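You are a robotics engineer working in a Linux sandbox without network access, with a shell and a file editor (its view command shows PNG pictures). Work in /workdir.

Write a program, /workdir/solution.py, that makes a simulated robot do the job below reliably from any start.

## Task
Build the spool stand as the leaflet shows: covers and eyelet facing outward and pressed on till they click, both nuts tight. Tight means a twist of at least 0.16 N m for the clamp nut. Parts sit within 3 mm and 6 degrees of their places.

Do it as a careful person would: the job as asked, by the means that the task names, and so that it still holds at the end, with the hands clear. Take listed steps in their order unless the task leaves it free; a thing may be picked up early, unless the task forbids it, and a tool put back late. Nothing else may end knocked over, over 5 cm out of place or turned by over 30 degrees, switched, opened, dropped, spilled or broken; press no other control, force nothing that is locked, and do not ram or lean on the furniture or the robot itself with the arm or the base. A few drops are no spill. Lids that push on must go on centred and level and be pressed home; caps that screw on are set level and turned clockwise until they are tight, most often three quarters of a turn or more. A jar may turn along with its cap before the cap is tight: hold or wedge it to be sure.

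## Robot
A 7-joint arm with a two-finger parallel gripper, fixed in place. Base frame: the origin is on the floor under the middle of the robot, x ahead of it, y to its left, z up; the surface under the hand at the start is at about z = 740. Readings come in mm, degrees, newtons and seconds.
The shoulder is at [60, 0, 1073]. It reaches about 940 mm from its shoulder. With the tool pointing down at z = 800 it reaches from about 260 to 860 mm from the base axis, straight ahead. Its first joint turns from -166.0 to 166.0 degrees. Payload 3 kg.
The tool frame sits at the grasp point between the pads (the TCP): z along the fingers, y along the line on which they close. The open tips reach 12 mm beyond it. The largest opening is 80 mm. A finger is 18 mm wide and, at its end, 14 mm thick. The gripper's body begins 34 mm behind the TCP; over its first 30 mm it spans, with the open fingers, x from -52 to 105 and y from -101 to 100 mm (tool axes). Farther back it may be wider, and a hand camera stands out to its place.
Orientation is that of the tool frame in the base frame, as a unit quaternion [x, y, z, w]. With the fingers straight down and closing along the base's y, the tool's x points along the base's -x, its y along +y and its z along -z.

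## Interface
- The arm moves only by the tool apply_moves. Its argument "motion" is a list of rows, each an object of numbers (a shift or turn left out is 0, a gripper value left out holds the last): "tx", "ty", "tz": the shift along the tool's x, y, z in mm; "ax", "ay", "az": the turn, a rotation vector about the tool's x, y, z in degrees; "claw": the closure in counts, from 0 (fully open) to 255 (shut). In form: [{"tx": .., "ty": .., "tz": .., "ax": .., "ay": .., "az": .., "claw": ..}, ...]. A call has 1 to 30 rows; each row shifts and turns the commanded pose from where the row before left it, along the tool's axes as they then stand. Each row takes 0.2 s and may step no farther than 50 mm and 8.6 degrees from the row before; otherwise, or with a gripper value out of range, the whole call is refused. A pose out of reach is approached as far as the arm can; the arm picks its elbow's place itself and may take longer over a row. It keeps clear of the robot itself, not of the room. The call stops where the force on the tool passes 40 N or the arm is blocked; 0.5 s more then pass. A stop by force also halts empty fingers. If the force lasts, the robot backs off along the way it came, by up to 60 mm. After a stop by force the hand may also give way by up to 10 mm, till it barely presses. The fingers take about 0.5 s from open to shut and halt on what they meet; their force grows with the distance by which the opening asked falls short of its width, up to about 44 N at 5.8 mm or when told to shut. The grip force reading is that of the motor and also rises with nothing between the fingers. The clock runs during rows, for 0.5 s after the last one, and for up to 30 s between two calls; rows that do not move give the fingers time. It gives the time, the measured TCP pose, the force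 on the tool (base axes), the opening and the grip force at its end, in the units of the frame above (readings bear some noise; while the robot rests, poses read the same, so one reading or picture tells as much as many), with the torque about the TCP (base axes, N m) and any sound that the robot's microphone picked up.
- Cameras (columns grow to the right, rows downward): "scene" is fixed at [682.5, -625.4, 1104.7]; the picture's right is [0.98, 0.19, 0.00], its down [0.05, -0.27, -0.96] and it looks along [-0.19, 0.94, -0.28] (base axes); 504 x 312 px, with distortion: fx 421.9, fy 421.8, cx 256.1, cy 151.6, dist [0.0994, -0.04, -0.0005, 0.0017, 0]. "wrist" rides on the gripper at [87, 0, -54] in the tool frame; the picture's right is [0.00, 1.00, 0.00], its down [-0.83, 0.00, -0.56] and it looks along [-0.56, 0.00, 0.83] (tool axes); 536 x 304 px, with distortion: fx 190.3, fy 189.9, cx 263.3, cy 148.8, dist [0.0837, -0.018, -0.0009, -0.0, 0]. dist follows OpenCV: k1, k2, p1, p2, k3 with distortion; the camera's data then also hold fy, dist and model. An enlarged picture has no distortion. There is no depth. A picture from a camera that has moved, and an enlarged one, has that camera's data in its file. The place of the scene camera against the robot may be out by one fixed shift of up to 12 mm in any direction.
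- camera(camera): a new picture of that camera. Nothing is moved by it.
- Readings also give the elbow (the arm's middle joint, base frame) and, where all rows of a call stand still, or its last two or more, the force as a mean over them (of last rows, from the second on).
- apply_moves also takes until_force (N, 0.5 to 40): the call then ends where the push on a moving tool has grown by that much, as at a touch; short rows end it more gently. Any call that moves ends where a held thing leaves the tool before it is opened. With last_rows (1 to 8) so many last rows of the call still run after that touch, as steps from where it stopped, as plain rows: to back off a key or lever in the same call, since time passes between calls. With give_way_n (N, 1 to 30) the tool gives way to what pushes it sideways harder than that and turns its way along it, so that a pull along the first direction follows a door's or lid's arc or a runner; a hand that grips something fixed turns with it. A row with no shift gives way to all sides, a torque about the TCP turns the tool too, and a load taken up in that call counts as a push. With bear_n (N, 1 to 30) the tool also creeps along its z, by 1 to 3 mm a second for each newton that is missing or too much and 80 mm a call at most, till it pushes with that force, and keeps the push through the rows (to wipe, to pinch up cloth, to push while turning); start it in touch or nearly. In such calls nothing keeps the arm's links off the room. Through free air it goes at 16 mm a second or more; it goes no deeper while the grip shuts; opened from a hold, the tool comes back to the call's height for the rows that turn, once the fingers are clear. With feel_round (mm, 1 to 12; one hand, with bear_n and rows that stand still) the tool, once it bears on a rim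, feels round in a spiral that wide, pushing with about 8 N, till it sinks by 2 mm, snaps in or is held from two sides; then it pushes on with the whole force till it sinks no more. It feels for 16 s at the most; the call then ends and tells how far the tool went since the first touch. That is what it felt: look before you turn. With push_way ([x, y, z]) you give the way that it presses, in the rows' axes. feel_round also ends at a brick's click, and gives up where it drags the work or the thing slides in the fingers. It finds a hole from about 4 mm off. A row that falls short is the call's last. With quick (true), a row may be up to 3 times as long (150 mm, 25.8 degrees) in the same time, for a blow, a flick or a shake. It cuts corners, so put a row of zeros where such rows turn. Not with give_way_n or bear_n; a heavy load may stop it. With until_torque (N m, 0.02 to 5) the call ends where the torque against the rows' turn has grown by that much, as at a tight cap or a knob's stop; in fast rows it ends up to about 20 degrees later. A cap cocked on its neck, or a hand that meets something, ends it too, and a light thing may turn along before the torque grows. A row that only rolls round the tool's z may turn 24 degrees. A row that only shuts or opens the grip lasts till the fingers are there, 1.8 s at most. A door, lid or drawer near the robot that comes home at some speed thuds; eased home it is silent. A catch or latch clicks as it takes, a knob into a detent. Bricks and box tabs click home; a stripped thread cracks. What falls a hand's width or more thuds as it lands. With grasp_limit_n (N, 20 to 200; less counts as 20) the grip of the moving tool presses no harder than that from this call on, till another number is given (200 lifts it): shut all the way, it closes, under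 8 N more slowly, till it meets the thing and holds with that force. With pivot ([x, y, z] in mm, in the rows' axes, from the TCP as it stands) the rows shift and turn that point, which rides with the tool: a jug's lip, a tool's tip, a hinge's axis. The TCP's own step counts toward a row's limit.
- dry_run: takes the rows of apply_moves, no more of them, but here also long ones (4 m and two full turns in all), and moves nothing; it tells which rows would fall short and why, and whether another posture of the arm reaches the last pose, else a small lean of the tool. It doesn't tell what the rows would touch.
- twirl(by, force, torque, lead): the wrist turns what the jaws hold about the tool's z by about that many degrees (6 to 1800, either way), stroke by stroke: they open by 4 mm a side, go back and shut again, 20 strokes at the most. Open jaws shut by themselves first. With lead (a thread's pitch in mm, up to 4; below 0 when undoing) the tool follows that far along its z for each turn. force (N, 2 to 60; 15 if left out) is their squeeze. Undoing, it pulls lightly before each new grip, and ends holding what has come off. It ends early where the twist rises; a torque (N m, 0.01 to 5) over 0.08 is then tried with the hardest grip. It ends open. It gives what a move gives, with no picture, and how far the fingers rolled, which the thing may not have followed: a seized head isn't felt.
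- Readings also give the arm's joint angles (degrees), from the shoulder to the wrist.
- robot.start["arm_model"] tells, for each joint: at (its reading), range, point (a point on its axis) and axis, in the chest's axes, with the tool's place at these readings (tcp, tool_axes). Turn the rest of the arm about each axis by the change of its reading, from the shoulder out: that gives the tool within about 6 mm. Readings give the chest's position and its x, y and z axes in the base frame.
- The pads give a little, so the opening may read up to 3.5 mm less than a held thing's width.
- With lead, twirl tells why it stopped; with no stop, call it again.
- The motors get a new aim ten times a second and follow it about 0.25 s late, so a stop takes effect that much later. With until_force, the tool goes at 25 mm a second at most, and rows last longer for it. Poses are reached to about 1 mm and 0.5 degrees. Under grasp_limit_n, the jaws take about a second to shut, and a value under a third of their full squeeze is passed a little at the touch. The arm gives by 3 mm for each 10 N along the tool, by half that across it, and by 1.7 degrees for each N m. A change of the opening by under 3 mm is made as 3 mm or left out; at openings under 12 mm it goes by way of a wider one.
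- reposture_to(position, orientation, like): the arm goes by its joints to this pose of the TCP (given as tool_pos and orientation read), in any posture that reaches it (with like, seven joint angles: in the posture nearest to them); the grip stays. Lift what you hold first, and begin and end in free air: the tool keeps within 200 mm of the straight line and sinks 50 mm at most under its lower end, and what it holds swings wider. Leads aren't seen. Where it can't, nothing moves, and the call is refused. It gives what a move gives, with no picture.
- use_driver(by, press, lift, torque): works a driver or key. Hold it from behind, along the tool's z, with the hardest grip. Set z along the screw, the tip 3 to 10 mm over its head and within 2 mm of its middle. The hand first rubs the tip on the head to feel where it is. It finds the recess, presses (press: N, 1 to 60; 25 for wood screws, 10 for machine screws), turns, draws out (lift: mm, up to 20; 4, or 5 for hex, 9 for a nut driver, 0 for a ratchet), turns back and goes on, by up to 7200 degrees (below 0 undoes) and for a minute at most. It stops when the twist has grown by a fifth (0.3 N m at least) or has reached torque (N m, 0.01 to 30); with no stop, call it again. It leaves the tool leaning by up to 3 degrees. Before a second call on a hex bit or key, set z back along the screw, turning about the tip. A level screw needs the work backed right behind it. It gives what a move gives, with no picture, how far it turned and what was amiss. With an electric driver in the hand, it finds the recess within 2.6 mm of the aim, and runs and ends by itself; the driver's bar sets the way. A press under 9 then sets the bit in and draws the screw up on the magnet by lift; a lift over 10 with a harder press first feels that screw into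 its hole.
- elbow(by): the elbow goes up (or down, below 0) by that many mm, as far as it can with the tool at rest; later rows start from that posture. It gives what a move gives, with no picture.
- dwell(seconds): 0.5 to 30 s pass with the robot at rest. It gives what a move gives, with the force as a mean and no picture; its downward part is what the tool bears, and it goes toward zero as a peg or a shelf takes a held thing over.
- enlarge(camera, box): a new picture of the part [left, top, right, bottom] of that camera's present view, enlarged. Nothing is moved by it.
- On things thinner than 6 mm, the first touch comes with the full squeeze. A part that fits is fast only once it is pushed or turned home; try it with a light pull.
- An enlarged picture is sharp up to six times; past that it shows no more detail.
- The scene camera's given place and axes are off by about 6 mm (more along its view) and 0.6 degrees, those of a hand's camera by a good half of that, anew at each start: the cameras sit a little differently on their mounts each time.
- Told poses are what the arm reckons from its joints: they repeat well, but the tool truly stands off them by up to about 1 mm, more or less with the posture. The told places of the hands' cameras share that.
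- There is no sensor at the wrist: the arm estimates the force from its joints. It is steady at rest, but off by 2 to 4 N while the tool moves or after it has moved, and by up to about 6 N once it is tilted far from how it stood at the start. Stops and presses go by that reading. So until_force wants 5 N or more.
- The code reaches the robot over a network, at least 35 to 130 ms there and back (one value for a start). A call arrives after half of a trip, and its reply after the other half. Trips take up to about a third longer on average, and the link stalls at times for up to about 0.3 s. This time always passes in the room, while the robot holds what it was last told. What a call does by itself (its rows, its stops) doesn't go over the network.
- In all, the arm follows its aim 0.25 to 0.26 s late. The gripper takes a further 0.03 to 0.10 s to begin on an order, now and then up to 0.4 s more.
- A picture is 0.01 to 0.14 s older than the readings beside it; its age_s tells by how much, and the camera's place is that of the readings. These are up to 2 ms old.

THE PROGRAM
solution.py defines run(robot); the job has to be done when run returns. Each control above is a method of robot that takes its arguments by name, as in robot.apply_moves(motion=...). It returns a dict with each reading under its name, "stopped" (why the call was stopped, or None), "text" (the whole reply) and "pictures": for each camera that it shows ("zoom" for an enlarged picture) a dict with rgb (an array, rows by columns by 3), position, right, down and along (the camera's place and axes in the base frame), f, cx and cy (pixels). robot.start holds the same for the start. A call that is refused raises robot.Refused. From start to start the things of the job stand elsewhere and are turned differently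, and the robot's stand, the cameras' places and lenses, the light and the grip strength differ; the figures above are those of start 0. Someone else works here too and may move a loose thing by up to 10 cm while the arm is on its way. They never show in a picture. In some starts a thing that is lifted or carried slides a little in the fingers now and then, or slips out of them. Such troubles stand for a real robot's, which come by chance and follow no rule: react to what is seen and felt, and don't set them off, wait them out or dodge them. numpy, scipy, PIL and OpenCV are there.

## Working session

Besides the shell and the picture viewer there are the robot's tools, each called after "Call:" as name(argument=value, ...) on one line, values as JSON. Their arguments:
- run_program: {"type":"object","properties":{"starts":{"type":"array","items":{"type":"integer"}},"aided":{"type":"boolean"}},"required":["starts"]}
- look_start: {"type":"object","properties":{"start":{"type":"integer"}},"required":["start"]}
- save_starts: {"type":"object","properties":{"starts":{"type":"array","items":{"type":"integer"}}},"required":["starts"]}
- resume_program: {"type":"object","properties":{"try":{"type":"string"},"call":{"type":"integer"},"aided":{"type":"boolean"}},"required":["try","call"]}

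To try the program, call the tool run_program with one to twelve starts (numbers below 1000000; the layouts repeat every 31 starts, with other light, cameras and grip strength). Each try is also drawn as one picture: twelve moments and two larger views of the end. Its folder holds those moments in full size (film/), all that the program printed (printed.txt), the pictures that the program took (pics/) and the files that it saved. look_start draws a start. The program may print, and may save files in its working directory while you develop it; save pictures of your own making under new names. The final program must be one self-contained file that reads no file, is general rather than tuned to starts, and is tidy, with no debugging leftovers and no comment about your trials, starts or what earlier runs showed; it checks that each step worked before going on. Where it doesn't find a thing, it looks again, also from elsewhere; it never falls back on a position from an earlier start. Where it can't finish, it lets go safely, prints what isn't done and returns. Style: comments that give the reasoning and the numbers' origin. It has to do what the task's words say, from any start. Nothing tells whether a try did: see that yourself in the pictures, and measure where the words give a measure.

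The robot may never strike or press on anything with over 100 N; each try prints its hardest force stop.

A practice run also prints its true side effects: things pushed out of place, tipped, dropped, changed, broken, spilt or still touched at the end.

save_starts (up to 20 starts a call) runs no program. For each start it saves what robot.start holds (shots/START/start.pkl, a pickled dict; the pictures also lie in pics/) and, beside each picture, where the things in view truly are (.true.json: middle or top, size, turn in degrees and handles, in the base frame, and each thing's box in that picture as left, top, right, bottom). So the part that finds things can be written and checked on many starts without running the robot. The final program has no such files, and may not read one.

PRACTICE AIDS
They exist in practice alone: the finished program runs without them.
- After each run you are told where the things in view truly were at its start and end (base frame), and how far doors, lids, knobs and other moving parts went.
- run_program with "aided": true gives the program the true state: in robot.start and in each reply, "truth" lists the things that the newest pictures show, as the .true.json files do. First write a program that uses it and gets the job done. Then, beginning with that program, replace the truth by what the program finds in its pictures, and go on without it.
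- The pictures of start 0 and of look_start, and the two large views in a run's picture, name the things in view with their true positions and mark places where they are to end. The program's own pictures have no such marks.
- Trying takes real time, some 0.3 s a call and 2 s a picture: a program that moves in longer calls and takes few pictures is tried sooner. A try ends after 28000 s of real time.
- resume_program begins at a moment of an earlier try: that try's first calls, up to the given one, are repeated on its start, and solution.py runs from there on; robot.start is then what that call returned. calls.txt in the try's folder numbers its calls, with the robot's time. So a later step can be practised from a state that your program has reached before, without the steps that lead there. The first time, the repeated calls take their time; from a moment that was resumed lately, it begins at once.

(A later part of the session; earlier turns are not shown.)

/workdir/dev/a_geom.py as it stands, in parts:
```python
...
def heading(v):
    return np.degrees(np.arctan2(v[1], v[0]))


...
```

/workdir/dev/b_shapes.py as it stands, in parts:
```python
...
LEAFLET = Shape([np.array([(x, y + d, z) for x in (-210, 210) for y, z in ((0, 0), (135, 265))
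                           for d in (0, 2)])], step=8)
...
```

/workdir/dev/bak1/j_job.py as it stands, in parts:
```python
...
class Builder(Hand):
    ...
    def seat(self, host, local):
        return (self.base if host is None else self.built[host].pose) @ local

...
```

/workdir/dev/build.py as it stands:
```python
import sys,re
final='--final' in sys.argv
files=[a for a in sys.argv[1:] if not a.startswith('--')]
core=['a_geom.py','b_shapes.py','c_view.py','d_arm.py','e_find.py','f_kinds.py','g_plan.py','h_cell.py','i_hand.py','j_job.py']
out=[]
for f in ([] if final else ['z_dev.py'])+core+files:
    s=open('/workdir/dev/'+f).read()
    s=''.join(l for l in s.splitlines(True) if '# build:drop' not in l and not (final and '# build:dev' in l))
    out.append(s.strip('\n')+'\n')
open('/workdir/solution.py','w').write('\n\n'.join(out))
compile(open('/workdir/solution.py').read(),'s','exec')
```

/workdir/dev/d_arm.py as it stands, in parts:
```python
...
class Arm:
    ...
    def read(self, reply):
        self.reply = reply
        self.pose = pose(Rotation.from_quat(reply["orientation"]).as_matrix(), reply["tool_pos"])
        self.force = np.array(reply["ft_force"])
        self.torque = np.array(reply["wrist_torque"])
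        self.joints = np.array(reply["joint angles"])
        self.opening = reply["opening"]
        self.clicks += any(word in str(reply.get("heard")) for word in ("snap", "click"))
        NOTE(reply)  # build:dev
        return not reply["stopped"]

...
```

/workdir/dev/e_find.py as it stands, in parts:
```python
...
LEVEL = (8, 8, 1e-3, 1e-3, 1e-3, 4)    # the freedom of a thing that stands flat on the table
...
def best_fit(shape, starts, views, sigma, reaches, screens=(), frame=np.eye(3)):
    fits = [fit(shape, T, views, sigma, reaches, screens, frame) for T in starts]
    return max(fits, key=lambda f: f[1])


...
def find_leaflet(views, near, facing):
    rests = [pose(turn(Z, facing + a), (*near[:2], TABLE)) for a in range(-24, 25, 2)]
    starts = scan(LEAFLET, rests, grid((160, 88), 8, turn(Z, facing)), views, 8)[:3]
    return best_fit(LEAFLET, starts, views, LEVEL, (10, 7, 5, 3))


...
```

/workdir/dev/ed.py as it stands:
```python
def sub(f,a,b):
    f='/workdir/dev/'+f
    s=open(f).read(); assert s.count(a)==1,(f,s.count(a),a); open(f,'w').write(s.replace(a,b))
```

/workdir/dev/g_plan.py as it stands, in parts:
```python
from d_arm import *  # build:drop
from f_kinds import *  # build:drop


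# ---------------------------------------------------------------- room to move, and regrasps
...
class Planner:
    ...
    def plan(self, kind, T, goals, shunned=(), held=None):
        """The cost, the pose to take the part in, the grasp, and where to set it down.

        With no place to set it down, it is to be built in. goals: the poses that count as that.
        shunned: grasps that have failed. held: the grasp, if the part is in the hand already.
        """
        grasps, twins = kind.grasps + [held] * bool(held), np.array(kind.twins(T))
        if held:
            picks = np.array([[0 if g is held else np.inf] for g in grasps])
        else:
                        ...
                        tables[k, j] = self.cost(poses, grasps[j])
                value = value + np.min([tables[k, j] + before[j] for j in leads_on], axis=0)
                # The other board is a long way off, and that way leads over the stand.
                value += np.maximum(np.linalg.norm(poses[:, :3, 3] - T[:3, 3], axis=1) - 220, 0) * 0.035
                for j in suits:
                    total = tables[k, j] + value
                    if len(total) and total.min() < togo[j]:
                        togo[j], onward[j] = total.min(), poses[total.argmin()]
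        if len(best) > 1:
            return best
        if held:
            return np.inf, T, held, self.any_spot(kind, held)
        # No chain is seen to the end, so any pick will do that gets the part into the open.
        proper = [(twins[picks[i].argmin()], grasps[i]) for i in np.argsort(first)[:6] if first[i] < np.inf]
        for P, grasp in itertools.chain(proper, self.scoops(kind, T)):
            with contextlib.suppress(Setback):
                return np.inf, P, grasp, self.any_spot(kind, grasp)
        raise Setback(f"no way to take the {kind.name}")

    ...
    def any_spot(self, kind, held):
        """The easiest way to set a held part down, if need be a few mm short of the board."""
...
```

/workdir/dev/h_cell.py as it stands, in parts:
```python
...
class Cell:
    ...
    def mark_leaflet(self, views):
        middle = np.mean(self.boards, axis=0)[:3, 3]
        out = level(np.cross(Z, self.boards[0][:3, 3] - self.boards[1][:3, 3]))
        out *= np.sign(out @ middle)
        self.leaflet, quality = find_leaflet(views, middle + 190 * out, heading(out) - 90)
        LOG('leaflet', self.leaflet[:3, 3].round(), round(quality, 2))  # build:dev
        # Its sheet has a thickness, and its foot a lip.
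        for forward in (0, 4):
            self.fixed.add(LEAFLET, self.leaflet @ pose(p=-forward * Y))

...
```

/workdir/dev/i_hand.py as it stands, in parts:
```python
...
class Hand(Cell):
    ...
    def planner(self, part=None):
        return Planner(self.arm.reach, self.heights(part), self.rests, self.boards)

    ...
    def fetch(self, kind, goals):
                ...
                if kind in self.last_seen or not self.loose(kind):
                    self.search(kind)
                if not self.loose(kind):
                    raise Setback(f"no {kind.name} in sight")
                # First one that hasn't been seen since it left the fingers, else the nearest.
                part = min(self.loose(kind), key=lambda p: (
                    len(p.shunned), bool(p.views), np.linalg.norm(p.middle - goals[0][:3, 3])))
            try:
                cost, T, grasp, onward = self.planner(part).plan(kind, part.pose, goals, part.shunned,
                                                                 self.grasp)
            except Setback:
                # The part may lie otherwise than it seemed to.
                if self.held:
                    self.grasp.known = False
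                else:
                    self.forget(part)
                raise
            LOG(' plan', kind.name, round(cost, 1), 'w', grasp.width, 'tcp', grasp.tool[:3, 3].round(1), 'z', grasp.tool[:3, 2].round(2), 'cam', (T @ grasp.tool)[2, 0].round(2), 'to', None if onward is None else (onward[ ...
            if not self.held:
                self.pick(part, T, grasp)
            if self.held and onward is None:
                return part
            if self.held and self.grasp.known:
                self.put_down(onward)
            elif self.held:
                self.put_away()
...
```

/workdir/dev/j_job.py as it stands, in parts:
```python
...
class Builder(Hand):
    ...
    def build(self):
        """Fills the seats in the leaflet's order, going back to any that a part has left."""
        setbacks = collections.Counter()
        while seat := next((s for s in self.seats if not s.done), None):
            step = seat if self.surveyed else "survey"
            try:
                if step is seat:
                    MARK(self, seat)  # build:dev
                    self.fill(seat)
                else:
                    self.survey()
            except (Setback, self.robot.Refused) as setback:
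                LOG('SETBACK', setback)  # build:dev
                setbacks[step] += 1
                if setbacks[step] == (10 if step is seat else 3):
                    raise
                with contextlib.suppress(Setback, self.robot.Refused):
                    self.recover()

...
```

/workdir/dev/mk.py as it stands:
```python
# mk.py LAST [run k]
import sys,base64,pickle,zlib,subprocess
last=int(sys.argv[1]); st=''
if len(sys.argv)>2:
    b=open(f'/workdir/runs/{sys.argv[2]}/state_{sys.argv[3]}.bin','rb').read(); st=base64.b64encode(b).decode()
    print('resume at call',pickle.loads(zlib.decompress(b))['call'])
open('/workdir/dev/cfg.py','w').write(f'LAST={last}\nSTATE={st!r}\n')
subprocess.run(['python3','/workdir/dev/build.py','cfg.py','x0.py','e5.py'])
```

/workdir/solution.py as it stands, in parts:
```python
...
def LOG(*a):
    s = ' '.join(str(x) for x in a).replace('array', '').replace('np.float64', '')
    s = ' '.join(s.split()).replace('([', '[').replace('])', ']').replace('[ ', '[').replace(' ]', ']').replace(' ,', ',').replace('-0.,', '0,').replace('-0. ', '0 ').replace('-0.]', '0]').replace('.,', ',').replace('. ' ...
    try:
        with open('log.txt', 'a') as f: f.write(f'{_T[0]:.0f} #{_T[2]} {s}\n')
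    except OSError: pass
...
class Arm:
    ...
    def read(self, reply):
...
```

```bash
cd /workdir/dev; cat a_geom.py b_shapes.py
```

```text
import collections
import contextlib
import functools
import itertools

import cv2
import numpy as np
from scipy import ndimage
from scipy.spatial import ConvexHull
from scipy.spatial.transform import Rotation

X, Y, Z = np.eye(3)


# ---------------------------------------------------------------- geometry
# A pose is a 4 x 4 matrix; lengths are in mm and angles in degrees.

def unit(v):
    v = np.asarray(v, float)
    return v / np.linalg.norm(v, axis=-1, keepdims=True)


def turn(axis, degrees):
    return Rotation.from_rotvec(np.asarray(axis, float) * degrees, degrees=True).as_matrix()


def pose(R=None, p=(0, 0, 0)):
    T = np.eye(4)
    if R is not None:
        T[:3, :3] = R
    T[:3, 3] = p
    return T


def axes(x=None, y=None, z=None):
    """The rotation that has the two given axes."""
    x = np.cross(y, z) if x is None else x
    y = np.cross(z, x) if y is None else y
    return np.column_stack([unit(x), unit(y), unit(np.cross(x, y))])


def inverse(T):
    return pose(T[:3, :3].T, -T[:3, :3].T @ T[:3, 3])


def apply(T, points):
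    return np.asarray(points, float) @ T[:3, :3].T + T[:3, 3]


def shifted(T, by):
    return pose(T[:3, :3], T[:3, 3] + by)


def turned(T, R, about):
    return pose(R @ T[:3, :3], about + R @ (T[:3, 3] - about))


def rotation_vector(R):
    return Rotation.from_matrix(R).as_rotvec(degrees=True)


def swing(A, B):
    """The angle that turns one pose into the other."""
    return np.linalg.norm(rotation_vector(A[:3, :3] @ B[:3, :3].T))


def angle_between(a, b):
    return np.degrees(np.arccos(np.clip(unit(a) @ unit(b), -1, 1)))


def heading(v):
    return np.degrees(np.arctan2(v[1], v[0]))


def level(v):
    return unit([v[0], v[1], 0])


def wrap(degrees):
    return (degrees + 180) % 360 - 180


def box(x, y, z):
    return np.array(list(itertools.product(x, y, z)), float)


def prism(outline, z):
    return np.array([(x, y, h) for x, y in outline for h in z], float)


def circle(centre, radius, count):
    a = (np.arange(count) + 0.5) * 2 * np.pi / count
    return np.asarray(centre, float) + radius * np.column_stack([np.cos(a), np.sin(a), 0 * a])


class Shape:
    """A rigid thing made of convex blocks and of rods along its own z.

    blocks: corner lists. rods: (x, y, radius, z0, z1). rings: (x, y, radius, z), further
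    circles that show on a face, such as the mouths of holes. The shape knows its true edges
    (for fitting it to pictures) and its solid (for hidden lines and for clearances).
    """

    def __init__(self, blocks=(), rods=(), rings=(), step=2.0, skip=None):
        self.rods = list(rods)
        self.corners = list(blocks) + [
            np.vstack([circle((x, y, z), r, 16) for z in (z0, z1)]) for x, y, r, z0, z1 in rods]
        hulls = [ConvexHull(c) for c in self.corners]
        faces = [np.unique(h.equations.round(6), axis=0) for h in hulls]
        self.planes = np.vstack(faces)
        self.first = np.cumsum([0] + [len(f) for f in faces[:-1]])
        points, along = [], []
        for hull in hulls[:len(blocks)]:
            for a, b in self._creases(hull):
                n = max(1, round(np.linalg.norm(b - a) / step))
                points += [a + (b - a) * (k + 0.5) / n for k in range(n)]
                along += [unit(b - a)] * n
        rims = [(x, y, r, z) for x, y, r, z0, z1 in rods for z in (z0, z1)]
        points, along = self._with_circles(points, along, rims, step)
        keep = self._on_edge(points, along)
        self.points, self.along = self._with_circles(points[keep], along[keep], rings, step)
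        if skip:
            keep = ~skip(self.points)
            self.points, self.along = self.points[keep], self.along[keep]
        self.step = step
        self.hull = np.vstack(self.corners)
        self.middle = (self.hull.min(0) + self.hull.max(0)) / 2
        self.radius = np.linalg.norm(self.hull - self.middle, axis=1).max()

    @staticmethod
    def _creases(hull):
        for i, (tri, others) in enumerate(zip(hull.simplices, hull.neighbors)):
            for k, j in enumerate(others):
                if j > i and hull.equations[i, :3] @ hull.equations[j, :3] < 0.9:
                    yield hull.points[np.delete(tri, k)]

    @staticmethod
    def _with_circles(points, along, circles, step):
        points, along = list(points), list(along)
        for x, y, r, z in circles:
            ring = circle((0, 0, 0), 1, max(16, round(2 * np.pi * r / step)))
            points += list(ring * r + (x, y, z))
            along += list(np.cross(Z, ring))
        return np.array(points), np.array(along)

    def _on_edge(self, points, along):
        """Drops the seams where two blocks join flush, and edges that are buried."""
        u = unit(np.cross(along, (0.31, 0.57, 0.76)))
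        v = np.cross(along, u)
        ring = circle((0, 0, 0), 0.45, 24)
        inside = sum((self.distance(points + a * u + b * v) < 0).astype(int) for a, b, _ in ring)
        return (abs(inside - 12) > 1) & (inside < 21)

    def distance(self, points):
        """Distance to the solid (a little short off corners); below 0 inside it."""
        d = points @ self.planes[:, :3].T + self.planes[:, 3]
        return np.maximum.reduceat(d, self.first, axis=1).min(1)

    def hides(self, eye, points, grow=-0.12):
        """Which of the points the solid hides from the eye (all in the shape's own frame)."""
        start = points @ self.planes[:, :3].T + self.planes[:, 3] - grow
        rate = (eye - points) @ self.planes[:, :3].T
        rate[abs(rate) < 1e-9] = 1e-9
        t = -start / rate
        enter = np.maximum.reduceat(np.where(rate < 0, t, 0), self.first, axis=1)
        leave = np.minimum.reduceat(np.where(rate > 0, t, 1), self.first, axis=1)
        return (np.maximum(enter, 0) < np.minimum(leave, 1)).any(1)

    def edges(self, eye):
        """Points on the edges and outlines that the eye sees, with their directions."""
        points, along = [self.points], [self.along]
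        for x, y, r, z0, z1 in self.rods:
            to_eye = eye[:2] - (x, y)
            far = np.linalg.norm(to_eye)
            n = round((z1 - z0) / self.step)
            if far > 2 * r and n > 1:
                z = z0 + (z1 - z0) * (np.arange(n) + 0.5) / n
                for side in (-1, 1):
                    a = np.arctan2(to_eye[1], to_eye[0]) + side * np.arccos(r / far)
                    points.append(np.outer(z, Z) + (x + r * np.cos(a), y + r * np.sin(a), 0))
                    along.append(np.tile(Z, (n, 1)))
        points, along = np.vstack(points), np.vstack(along)
        seen = ~self.hides(eye, points)
        return points[seen], along[seen]
from a_geom import *  # build:drop


# ---------------------------------------------------------------- the things
# All sizes were measured by fitting these models to enlarged pictures (to about 0.2 mm).
# A part's own frame is that of the part lying face up: x along it, z out of its face, and y
# the way that points up once it is built in.

def mirrored(blocks):
    return list(blocks) + [b * (-1, 1, 1) for b in blocks]


def side_plate(y, thick):
    """The outline that rails and covers share: two lobes, and a notch for the bar between."""
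    z = (0, thick)
    slope = [(8.6, y + 13.2), (30.2, y + 13.2), (30.2, y + 33.4), (8.6, y + 20.4)]
    return mirrored([box((30.2, 57), (y, y + 35.3), z), prism(slope, z)]) + [
        box((-30.2, 30.2), (y, y + 13.2), z)]


def socket(x, y, a, b):
    """A pocket of 2a by 2b on the base: walls of 4 mm, with a 1.2 mm chamfer at the mouth."""
    wall = [(0, 8), (4, 8), (4, 20), (1.2, 20), (0, 18.8)]
    return [np.array([(x + (i * (a + d)), y + j * (b + d), z) for d, z in wall for i, j in side])
            for side in (((1, 1), (1, -1)), ((-1, 1), (-1, -1)),
                         ((1, 1), (-1, 1)), ((1, -1), (-1, -1)))]


def rounded(a, b, r):
    return [(i * (a - r + r * np.cos(t)), j * (b - r + r * np.sin(t)))
            for i in (-1, 1) for j in (-1, 1) for t in np.linspace(0, np.pi / 2, 6)]


TABLE = 740    # the task's figure
PIN_X, PIN_Y, PIN_TIP = 42, 33.9, 18    # the rail's pins
SLOT_X, POST_X, SOCKET_Y = 28.35, 68, -82.1
PLATE, SHOULDER, STUD_TOP = 8, 34.3, 54.4    # heights on the base
BOARD_THICK, FIXTURE = 8, 9    # a board, and the tallest rest on it

BASE = Shape(
    [prism(rounded(85, 100, 12), (0, PLATE))] + socket(SLOT_X, 0, 7.3, 30.4)
    + socket(-SLOT_X, 0, 7.3, 30.4) + socket(0, SOCKET_Y, 8.4, 5.4),
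    [(s * POST_X, 0, *rod) for s in (-1, 1)
     for rod in ((6.05, PLATE, SHOULDER), (2.9, SHOULDER, STUD_TOP - 0.4))], step=3)
SOCKET = Shape(socket(0, SOCKET_Y, 8.4, 5.4))
RAIL = Shape(
    side_plate(12.4, 4.8) + [box((-30, 30), (0.2, 12.1), (0, 13.9)),
                             box((-28, 28), (12.1, 23.9), (0, 13.3))],
    [(s * PIN_X, PIN_Y, 3.85, 4.8, PIN_TIP - 1) for s in (-1, 1)],
    [(s * PIN_X, PIN_Y, 2.9, PIN_TIP) for s in (-1, 1)])
COVER = Shape(side_plate(0, 5), [(s * PIN_X, 21.5, 7.95, 5, 7.5) for s in (-1, 1)],
              [(s * PIN_X, 21.5, 4.6, 0) for s in (-1, 1)])
COVER_HOLES = Shape(side_plate(0, 5), rings=[(s * PIN_X, 21.5, 4.6, 0) for s in (-1, 1)], step=1,
                    skip=lambda p: np.hypot(abs(p[:, 0]) - PIN_X, p[:, 1] - 21.5) > 5)
# Only its ends show where the bar is lengthwise, so its long edges are mostly left out.
BAR = Shape([box((-79, 79), (-7.9, 7.9), (0, 8))],
            rings=[(s * POST_X, 0, 3.6, z) for s in (-1, 1) for z in (0, 8)], step=1,
            skip=lambda p: (abs(p[:, 0]) < 63) & (abs(p[:, 0]) % 7 > 1))
GUIDE = Shape([box((-8, 8), (0.3, 12), (0.1, 10)), box((-10.9, 10.9), (12, 36), (0.1, 10))],
              [(0, 45, 11.9, 0.1, 9.85)], [(0, 45, 6.2, 10), (0, 45, 2, 0)], step=1.3)
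GUIDE_MOUTH = Shape([box((-10.9, 10.9), (12, 57), (0.1, 9.9))], rings=[(0, 45, 6.2, 10)], step=1,
                    skip=lambda p: p[:, 2] < 9.95)
EYELET = Shape(rods=[(0, 0, 4.9, 0.3, 7.1), (0, 0, 7.93, 7.1, 15.8)],
               rings=[(0, 0, 3.46, 16)], step=1)
NUT = Shape(rods=[(0, 0, 7, 0, 3), (0, 0, 11.75, 3, 13)],
            rings=[(0, 0, 3.3, z) for z in (0, 13)], step=1)
NUT_HOLE = Shape(rods=[(0, 0, 11.75, 0.1, 12.9)], rings=[(0, 0, 3.3, z) for z in (0, 13)], step=0.7,
                 skip=lambda p: np.hypot(p[:, 0], p[:, 1]) > 4)
BEARING = Shape(rods=[(0, 0, 11, 0.25, 6.75)],
                rings=[(0, 0, r, z) for r in (9.26, 5.72) for z in (0, 7)], step=1)
BOARD = Shape([box((-130, 130), (-150, 150), (0, BOARD_THICK))], step=8)
LEAFLET = Shape([np.array([(x, y + d, z) for x in (-210, 210) for y, z in ((0, 0), (135, 265))
                           for d in (0, 2)])], step=8)

# The hand in the tool frame: the figures of the data sheet, filled in from pictures of it.
TIP, PAD, FINGER = 12.4, 8.75, 14.7    # beyond the TCP; half the pad's width; the tip's thickness
PAD_OUTLINE = (PAD - 2.5, TIP), (PAD, TIP - 2.5), (PAD, -5.5)


def finger_blocks(opening):
    w = opening / 2
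    tip = [(s * x, w + y, z) for x, z in PAD_OUTLINE for s in (-1, 1) for y in (0, FINGER)]
    shank = [(s * x, w + y, z) for s in (-1, 1) for x, y, z in (
        (PAD, 8, -5.5), (PAD, FINGER, -5.5), (10, 26, -22.5), (10.5, 26, -34), (10.5, 11, -34))]
    return [np.array(b) * (1, s, 1) for b in (tip, shank) for s in (-1, 1)]


@functools.lru_cache(None)
def fingers(opening):
    return Shape(finger_blocks(opening), step=4)


# Body, the box at its back, the camera, and the flange and wrist above them. The box and the
# camera are drawn 23 mm too tall, which covers the hand's straight way in and out of a grasp.
HAND = Shape([
    np.vstack([box((-x, x), (-y, y), (z,)) for x, y, z in (
        (18, 96, -34), (22, 102, -42), (31, 102, -110))]),
    box((-52, -28), (-16, 16), (-105, -44.5)),
    np.array([(x, y, z) for y in (-15, 15)
              for x, z in ((76, -63), (96, -50), (110, -71), (110, -94), (28, -118), (28, -95))]),
    box((-55, 55), (-100, 100), (-170, -110)), box((-55, 55), (-55, 55), (-280, -170))], step=11)
HAND_POINTS = box(range(-32, 97, 16), range(-96, 97, 16), range(-99, -34, 16))
HAND_POINTS = np.vstack([HAND.points, *HAND.corners, HAND_POINTS[HAND.distance(HAND_POINTS) < 0]])
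```

```bash
cd /workdir/dev; cat c_view.py
```

```text
from a_geom import *  # build:drop


# ---------------------------------------------------------------- pictures

class View:
    """A picture without distortion. mount: the camera's true pose in its told frame."""

    def __init__(self, picture, mount=np.eye(4)):
        self.rgb = picture["rgb"]
        self.f = picture["f"]
        self.centre = np.array([picture["cx"], picture["cy"]])
        R = np.column_stack([picture["right"], picture["down"], picture["along"]])
        self.told = pose(Rotation.from_matrix(R).as_matrix(), picture["position"])
        self.pose = self.told @ mount
        self.size = np.array(self.rgb.shape[1::-1])
        # The logarithm lifts the edges of black parts to the level of those of bright ones.
        # A shadow then changes all colours alike, so changes of tint are made to count more.
        tone = cv2.GaussianBlur(np.log(self.rgb.astype(np.float32) + 25) * 90, (0, 0), 0.8)
        grey = tone.mean(2, keepdims=True)
        self.tone = grey + 2.5 * (tone - grey)
        self.screens = []
        self.open = np.ones(self.rgb.shape[:2], np.uint8)

    def add_screen(self, shape, T, grow):
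        """Notes a thing that stands in front of whatever is looked for."""
        self.screens.append((shape, T, grow))
        for corners in shape.corners:
            outline = cv2.convexHull(self.project(apply(T, corners)).round().astype(np.int32))
            cv2.fillConvexPoly(self.open, outline, 0)
            width = 2 * grow * self.scale(apply(T, corners).mean(0))
            cv2.polylines(self.open, [outline], True, 0, int(np.clip(width, 1, 60)))

    def scale(self, point):
        return self.f / max(apply(inverse(self.pose), point)[2], 1)

    @property
    def eye(self):
        return self.pose[:3, 3]

    def project(self, points):
        local = apply(inverse(self.pose), points)
        return self.centre + self.f * local[..., :2] / np.maximum(local[..., 2:], 1)

    def inside(self, pixels, border=0):
        return ((pixels >= border) & (pixels <= self.size - 1 - border)).all(-1)

    def on_plane(self, pixels, z):
        rays = np.insert((np.asarray(pixels, float) - self.centre) / self.f, 2, 1, axis=-1)
        rays = rays @ self.pose[:3, :3].T
        return self.eye + rays * (z - self.eye[2]) / rays[..., 2:]

    def sample(self, image, pixels):
        pixels = pixels.astype(np.float32)
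        return cv2.remap(image, pixels[..., 0], pixels[..., 1], cv2.INTER_LINEAR,
                         borderMode=cv2.BORDER_REPLICATE)

    def visible_edges(self, shape, T, screens=()):
        """The shape's edge points that should show, and the edges' normals in the picture."""
        local, along = shape.edges(apply(inverse(T), self.eye))
        points = apply(T, local)
        pixels = self.project(points)
        run = self.project(apply(T, local + 0.1 * along)) - pixels
        scale = self.f / np.linalg.norm(points - self.eye, axis=1)
        keep = self.inside(pixels, 3) & (np.linalg.norm(run, axis=1) > 0.03 * scale)
        for other, place, grow in list(screens) + self.screens:
            if keep.any():
                back = inverse(place)
                keep[keep] = ~other.hides(apply(back, self.eye), apply(back, points[keep]), grow)
        return local[keep], pixels[keep], unit(run[keep]) @ np.array([[0, 1], [-1, 0]])

    def find_edges(self, pixels, normals, reach):
        """For each point, the offset along its normal to the likeliest edge, and its contrast."""
        n = int(np.ceil(reach)) + 2
        steps = np.arange(-n, n + 1)
        line = pixels[:, None] + steps[:, None] * normals[:, None]
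        aside = 1.5 * normals[:, None, ::-1] * (1, -1)
        profile = sum(self.sample(self.tone, line + k * aside) for k in (-1, 0, 1)) / 3
        slope = np.linalg.norm(profile[:, 2:] - profile[:, :-2], axis=2) / 2
        before, here, after = slope[:, :-2], slope[:, 1:-1], slope[:, 2:]
        peak = (here >= before) & (here > after)
        offset = steps[2:-2] + 0.5 * (before - after) / np.minimum(before - 2 * here + after, -1e-6)
        merit = peak * here / (here + 12) * np.exp(-(np.where(peak, offset, 0) / reach) ** 2)
        best = np.arange(len(pixels)), merit.argmax(1)
        return np.where(peak, offset, 0)[best], (here * peak)[best]

    def edge_field(self, blur):
        """Per pixel: twice the edges' direction as a vector of up to 1, and 1 where it is seen."""
        gx, gy = (cv2.Sobel(self.tone, cv2.CV_32F, k, 1 - k) / 8 for k in (1, 0))
        xx, yy, xy = (gx * gx).sum(2), (gy * gy).sum(2), (gx * gy).sum(2)
        field = np.dstack([yy - xx, -2 * xy]) / (xx + yy + 40)[..., None] * self.open[..., None]
        return np.dstack([cv2.GaussianBlur(field, (0, 0), blur), self.open]).astype(np.float32)

    def gradient(self, points, normals):
        """How far each point's image moves along its normal as the point moves (px per mm)."""
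        local = apply(inverse(self.pose), points)
        depth = local[:, 2:]
        back = -(normals * local[:, :2]).sum(1, keepdims=True) / depth
        return (self.f / depth * np.hstack([normals, back])) @ self.pose[:3, :3].T


def scan(shape, rests, shifts, views, step, toll=0):
    """Tries each of the poses rests at each of the shifts, which lie step apart and cost toll.

    Returns the best place for each pose, those first whose edges the views bear out best.
    """
    fields = [v.edge_field(max(1, 0.5 * step * v.scale(rests[0][:3, 3]))) for v in views]
    found = []
    for T in rests:
        total, seen, count = np.zeros(len(shifts)), np.zeros(len(shifts)), 0
        for view, field in zip(views, fields):
            local, along = shape.edges(apply(inverse(T), view.eye - shifts.mean(0)))
            some = np.linspace(0, len(local) - 1, min(len(local), 90)).astype(int)
            points = apply(T, local[some]) + shifts[:, None]
            pixels = view.project(points)
            run = unit(view.project(points + along[some] @ T[:3, :3].T) - pixels + 1e-9)
            twice = np.dstack([run[..., 0] ** 2 - run[..., 1] ** 2, 2 * run[..., 0] * run[..., 1]])
            here = view.sample(field, pixels) * view.inside(pixels)[..., None]
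            total += (here[..., :2] * twice).sum((1, 2))
            seen += here[..., 2].sum(1)
            count += len(some)
        score = total / (seen + 0.2 * count) - toll
        found.append((score.max(), shifted(T, shifts[score.argmax()])))
    return [T for _, T in sorted(found, key=lambda f: -f[0])]


def grid(reach, step, R=np.eye(3)):
    """Level shifts, out to reach along the x and y of R."""
    x, y = (np.arange(-(r // step), r // step + 1) * step for r in np.broadcast_to(reach, 2))
    return box(x, y, (0,)) @ R.T


def fit(shape, start, views, sigma, reaches=(3, 2, 1.2, 0.7, 0.5), screens=(), frame=np.eye(3)):
    """Moves the shape from start until its edges lie on those in the views.

    sigma: how far start may be off (mm along, then degrees about, the axes of frame).
    reaches: how far edges are sought in each round (mm).
    Returns the pose and the share of the edges that were found where the pose puts them.
    """
    both = np.kron(np.eye(2), frame)
    prior = both @ np.diag((np.asarray(sigma, float) * np.repeat([1, np.pi / 180], 3)) ** -2) @ both.T
    T, moved = start, np.zeros(6)
    for reach in reaches:
        centre = apply(T, shape.middle)
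        normal, pull = prior.copy(), -prior @ moved
        for view in views:
            points, slope, miss, weight, _ = measure(view, shape, T, reach, screens)
            # In any picture all edges may seem 0.12 mm too far out or in, which isn't depth.
            swell = (slope * (points - centre)).sum(1, keepdims=True) / shape.radius
            rows = np.hstack([slope, np.cross(points - centre, slope), miss[:, None], swell])
            sums = rows.T @ (rows * weight[:, None])
            sums -= np.outer(sums[7], sums[7]) / (sums[7, 7] + 0.12 ** -2)
            normal += sums[:6, :6]
            pull += sums[:6, 6]
        step = np.linalg.solve(normal, pull)
        moved += step
        T = shifted(turned(T, Rotation.from_rotvec(step[3:]).as_matrix(), centre), step[:3])
    return T, match(shape, T, views, screens)


def measure(view, shape, T, reach, screens=()):
    """Edge points, how their misses change with position, the misses (mm), weights and hits."""
    local, pixels, normals = view.visible_edges(shape, T, screens)
    points = apply(T, local)
    if len(points) < 6:
        return points[:0], points[:0], np.zeros(0), np.zeros(0), np.zeros(0, bool)
    scale = view.f / np.median(apply(inverse(view.pose), points)[:, 2])
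    width = max(2.0, reach * scale)
    offset, contrast = view.find_edges(pixels, normals, width)
    # Neighbouring points share the model's errors, so each counts as good to 0.4 mm only.
    error = max(0.4, 0.7 / scale)
    weight = (contrast > 2.5) * contrast / (contrast + 8) / (1 + (offset / (0.35 * width)) ** 2)
    hits = (contrast > 2.5) & (abs(offset) < max(0.9, 0.3 * scale))
    return points, view.gradient(points, normals) / scale, offset / scale, weight / error ** 2, hits


def match(shape, T, views, screens=()):
    hits = np.concatenate([measure(v, shape, T, 0.5, screens)[4] for v in views])
    return hits.mean() if len(hits) >= 20 else 0.0
```

```bash
cd /workdir/dev; cat > /tmp/e.py <<'E'
from ed import sub
sub('a_geom.py','import collections\n','''"""Builds the spool stand: rails, bearings, covers, clamp bar, nuts, guide and eyelet, in that order.

Things are found by fitting the edges of solid models to enlarged pictures from the hand's camera.
A part that lies flat but is built in upright is first stood up on a board and then taken anew.
Each part is looked at in the fingers, slid in by feel, and looked at again in its seat. When a
step goes wrong, the hand backs out, the table is looked over, and the step begins again.
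"""
import collections
''')
sub('g_plan.py','''"""The cost, the pose to take the part in, the grasp, and where to set it down.''','''"""The pose to take the part in, the grasp, and where to set it down.''')
sub('g_plan.py','''        if len(best) > 1:
            return best
        if held:
            return np.inf, T, held, self.any_spot(kind, held)''','''        LOG(' cost', round(best[0], 1))  # build:dev
        if len(best) > 1:
            return best[1:]
        if held:
            return T, held, self.any_spot(kind, held)''')
sub('g_plan.py','return np.inf, P, grasp, self.any_spot','return P, grasp, self.any_spot')
sub('g_plan.py','from f_kinds import *  # build:drop\n','from f_kinds import *  # build:drop\nfrom z_dev import LOG  # build:drop\n')
sub('i_hand.py','''                cost, T, grasp, onward = self.planner(part).plan(kind, part.pose, goals, part.shunned,
                                                                 self.grasp)''','''                T, grasp, onward = self.planner(part).plan(kind, part.pose, goals, part.shunned, self.grasp)''')
sub('i_hand.py',"LOG(' plan', kind.name, round(cost, 1), 'w'","LOG(' plan', kind.name, 'w'")
sub('j_job.py','''            except (Setback, self.robot.Refused) as setback:
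                LOG('SETBACK', setback)  # build:dev''','''            except (Setback, self.robot.Refused):
                LOG('SETBACK', __import__('sys').exc_info()[1])  # build:dev''')
E
PYTHONPATH=. python3 /tmp/e.py
cat > lint.py <<'E'
import ast,sys,collections,builtins,re
src=open('/workdir/solution.py').read(); t=ast.parse(src)
loads=collections.Counter(n.id for n in ast.walk(t) if isinstance(n,ast.Name) and isinstance(n.ctx,ast.Load))
attrs=collections.Counter(n.attr for n in ast.walk(t) if isinstance(n,ast.Attribute) and isinstance(n.ctx,ast.Load))
stores=set(n.id for n in ast.walk(t) if isinstance(n,ast.Name) and isinstance(n.ctx,ast.Store))|{a.arg for n in ast.walk(t) if isinstance(n,ast.arguments) for a in n.args+n.kwonlyargs+[x for x in (n.vararg,n.kwarg) if x]}|{n.name for n in ast.walk(t) if isinstance(n,(ast.FunctionDef,ast.ClassDef,ast.ExceptHandler))}|{(a.asname or a.name) for n in ast.walk(t) if isinstance(n,(ast.Import,ast.ImportFrom)) for a in n.names}
print('undefined',[k for k in loads if k not in stores and not hasattr(builtins,k)])
print('unused global',[k for k in stores if k and not loads[k] and not attrs[k] and k!='_'])
print('unused attr',{n.attr for n in ast.walk(t) if isinstance(n,ast.Attribute) and isinstance(n.ctx,ast.Store) and not attrs[n.attr]})
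for f in ast.walk(t):
    if isinstance(f,ast.FunctionDef):
        L={n.id for n in ast.walk(f) if isinstance(n,ast.Name) and isinstance(n.ctx,ast.Load)}
        S={n.id for n in ast.walk(f) if isinstance(n,ast.Name) and isinstance(n.ctx,ast.Store)}|{a.arg for a in f.args.args}
        u=S-L-{'_','self'}
        if u: print('unused local',f.name,u)
print('lines',len(src.splitlines()),'longest',sorted((len(l) for l in src.splitlines()),reverse=True)[:12])
E
python3 build.py --final k_run.py; python3 lint.py; awk 'length>105{print NR": "length}' ../solution.py | wc -l
```

```text
undefined []
unused global []
unused attr {'torque'}
unused local mark_leaflet {'quality'}
lines 2376 longest [112, 110, 110, 109, 109, 108, 108, 108, 108, 107, 107, 107]
12
```

```bash
cd /workdir/dev; cat > /tmp/e.py <<'E'
from ed import sub
sub('d_arm.py','''        self.torque = np.array(reply["wrist_torque"])\n''','''        self.torque = np.array(reply["wrist_torque"])  # build:dev\n''')
sub('h_cell.py','''        self.leaflet, quality = find_leaflet(views, middle + 190 * out, heading(out) - 90)
        LOG('leaflet', self.leaflet[:3, 3].round(), round(quality, 2))  # build:dev''','''        self.leaflet = find_leaflet(views, middle + 190 * out, heading(out) - 90)
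        LOG('leaflet', self.leaflet[:3, 3].round())  # build:dev''')
sub('e_find.py','return best_fit(LEAFLET, starts, views, LEVEL, (10, 7, 5, 3))','return best_fit(LEAFLET, starts, views, LEVEL, (10, 7, 5, 3))[0]')
E
PYTHONPATH=. python3 /tmp/e.py; python3 build.py --final k_run.py; python3 lint.py; mkdir -p bak6; cp [a-k]_*.py bak6/; python3 mk.py 13
```

```text
undefined []
unused global []
unused attr set()
lines 2375 longest [112, 110, 110, 109, 109, 108, 108, 108, 108, 107, 107, 107]
```

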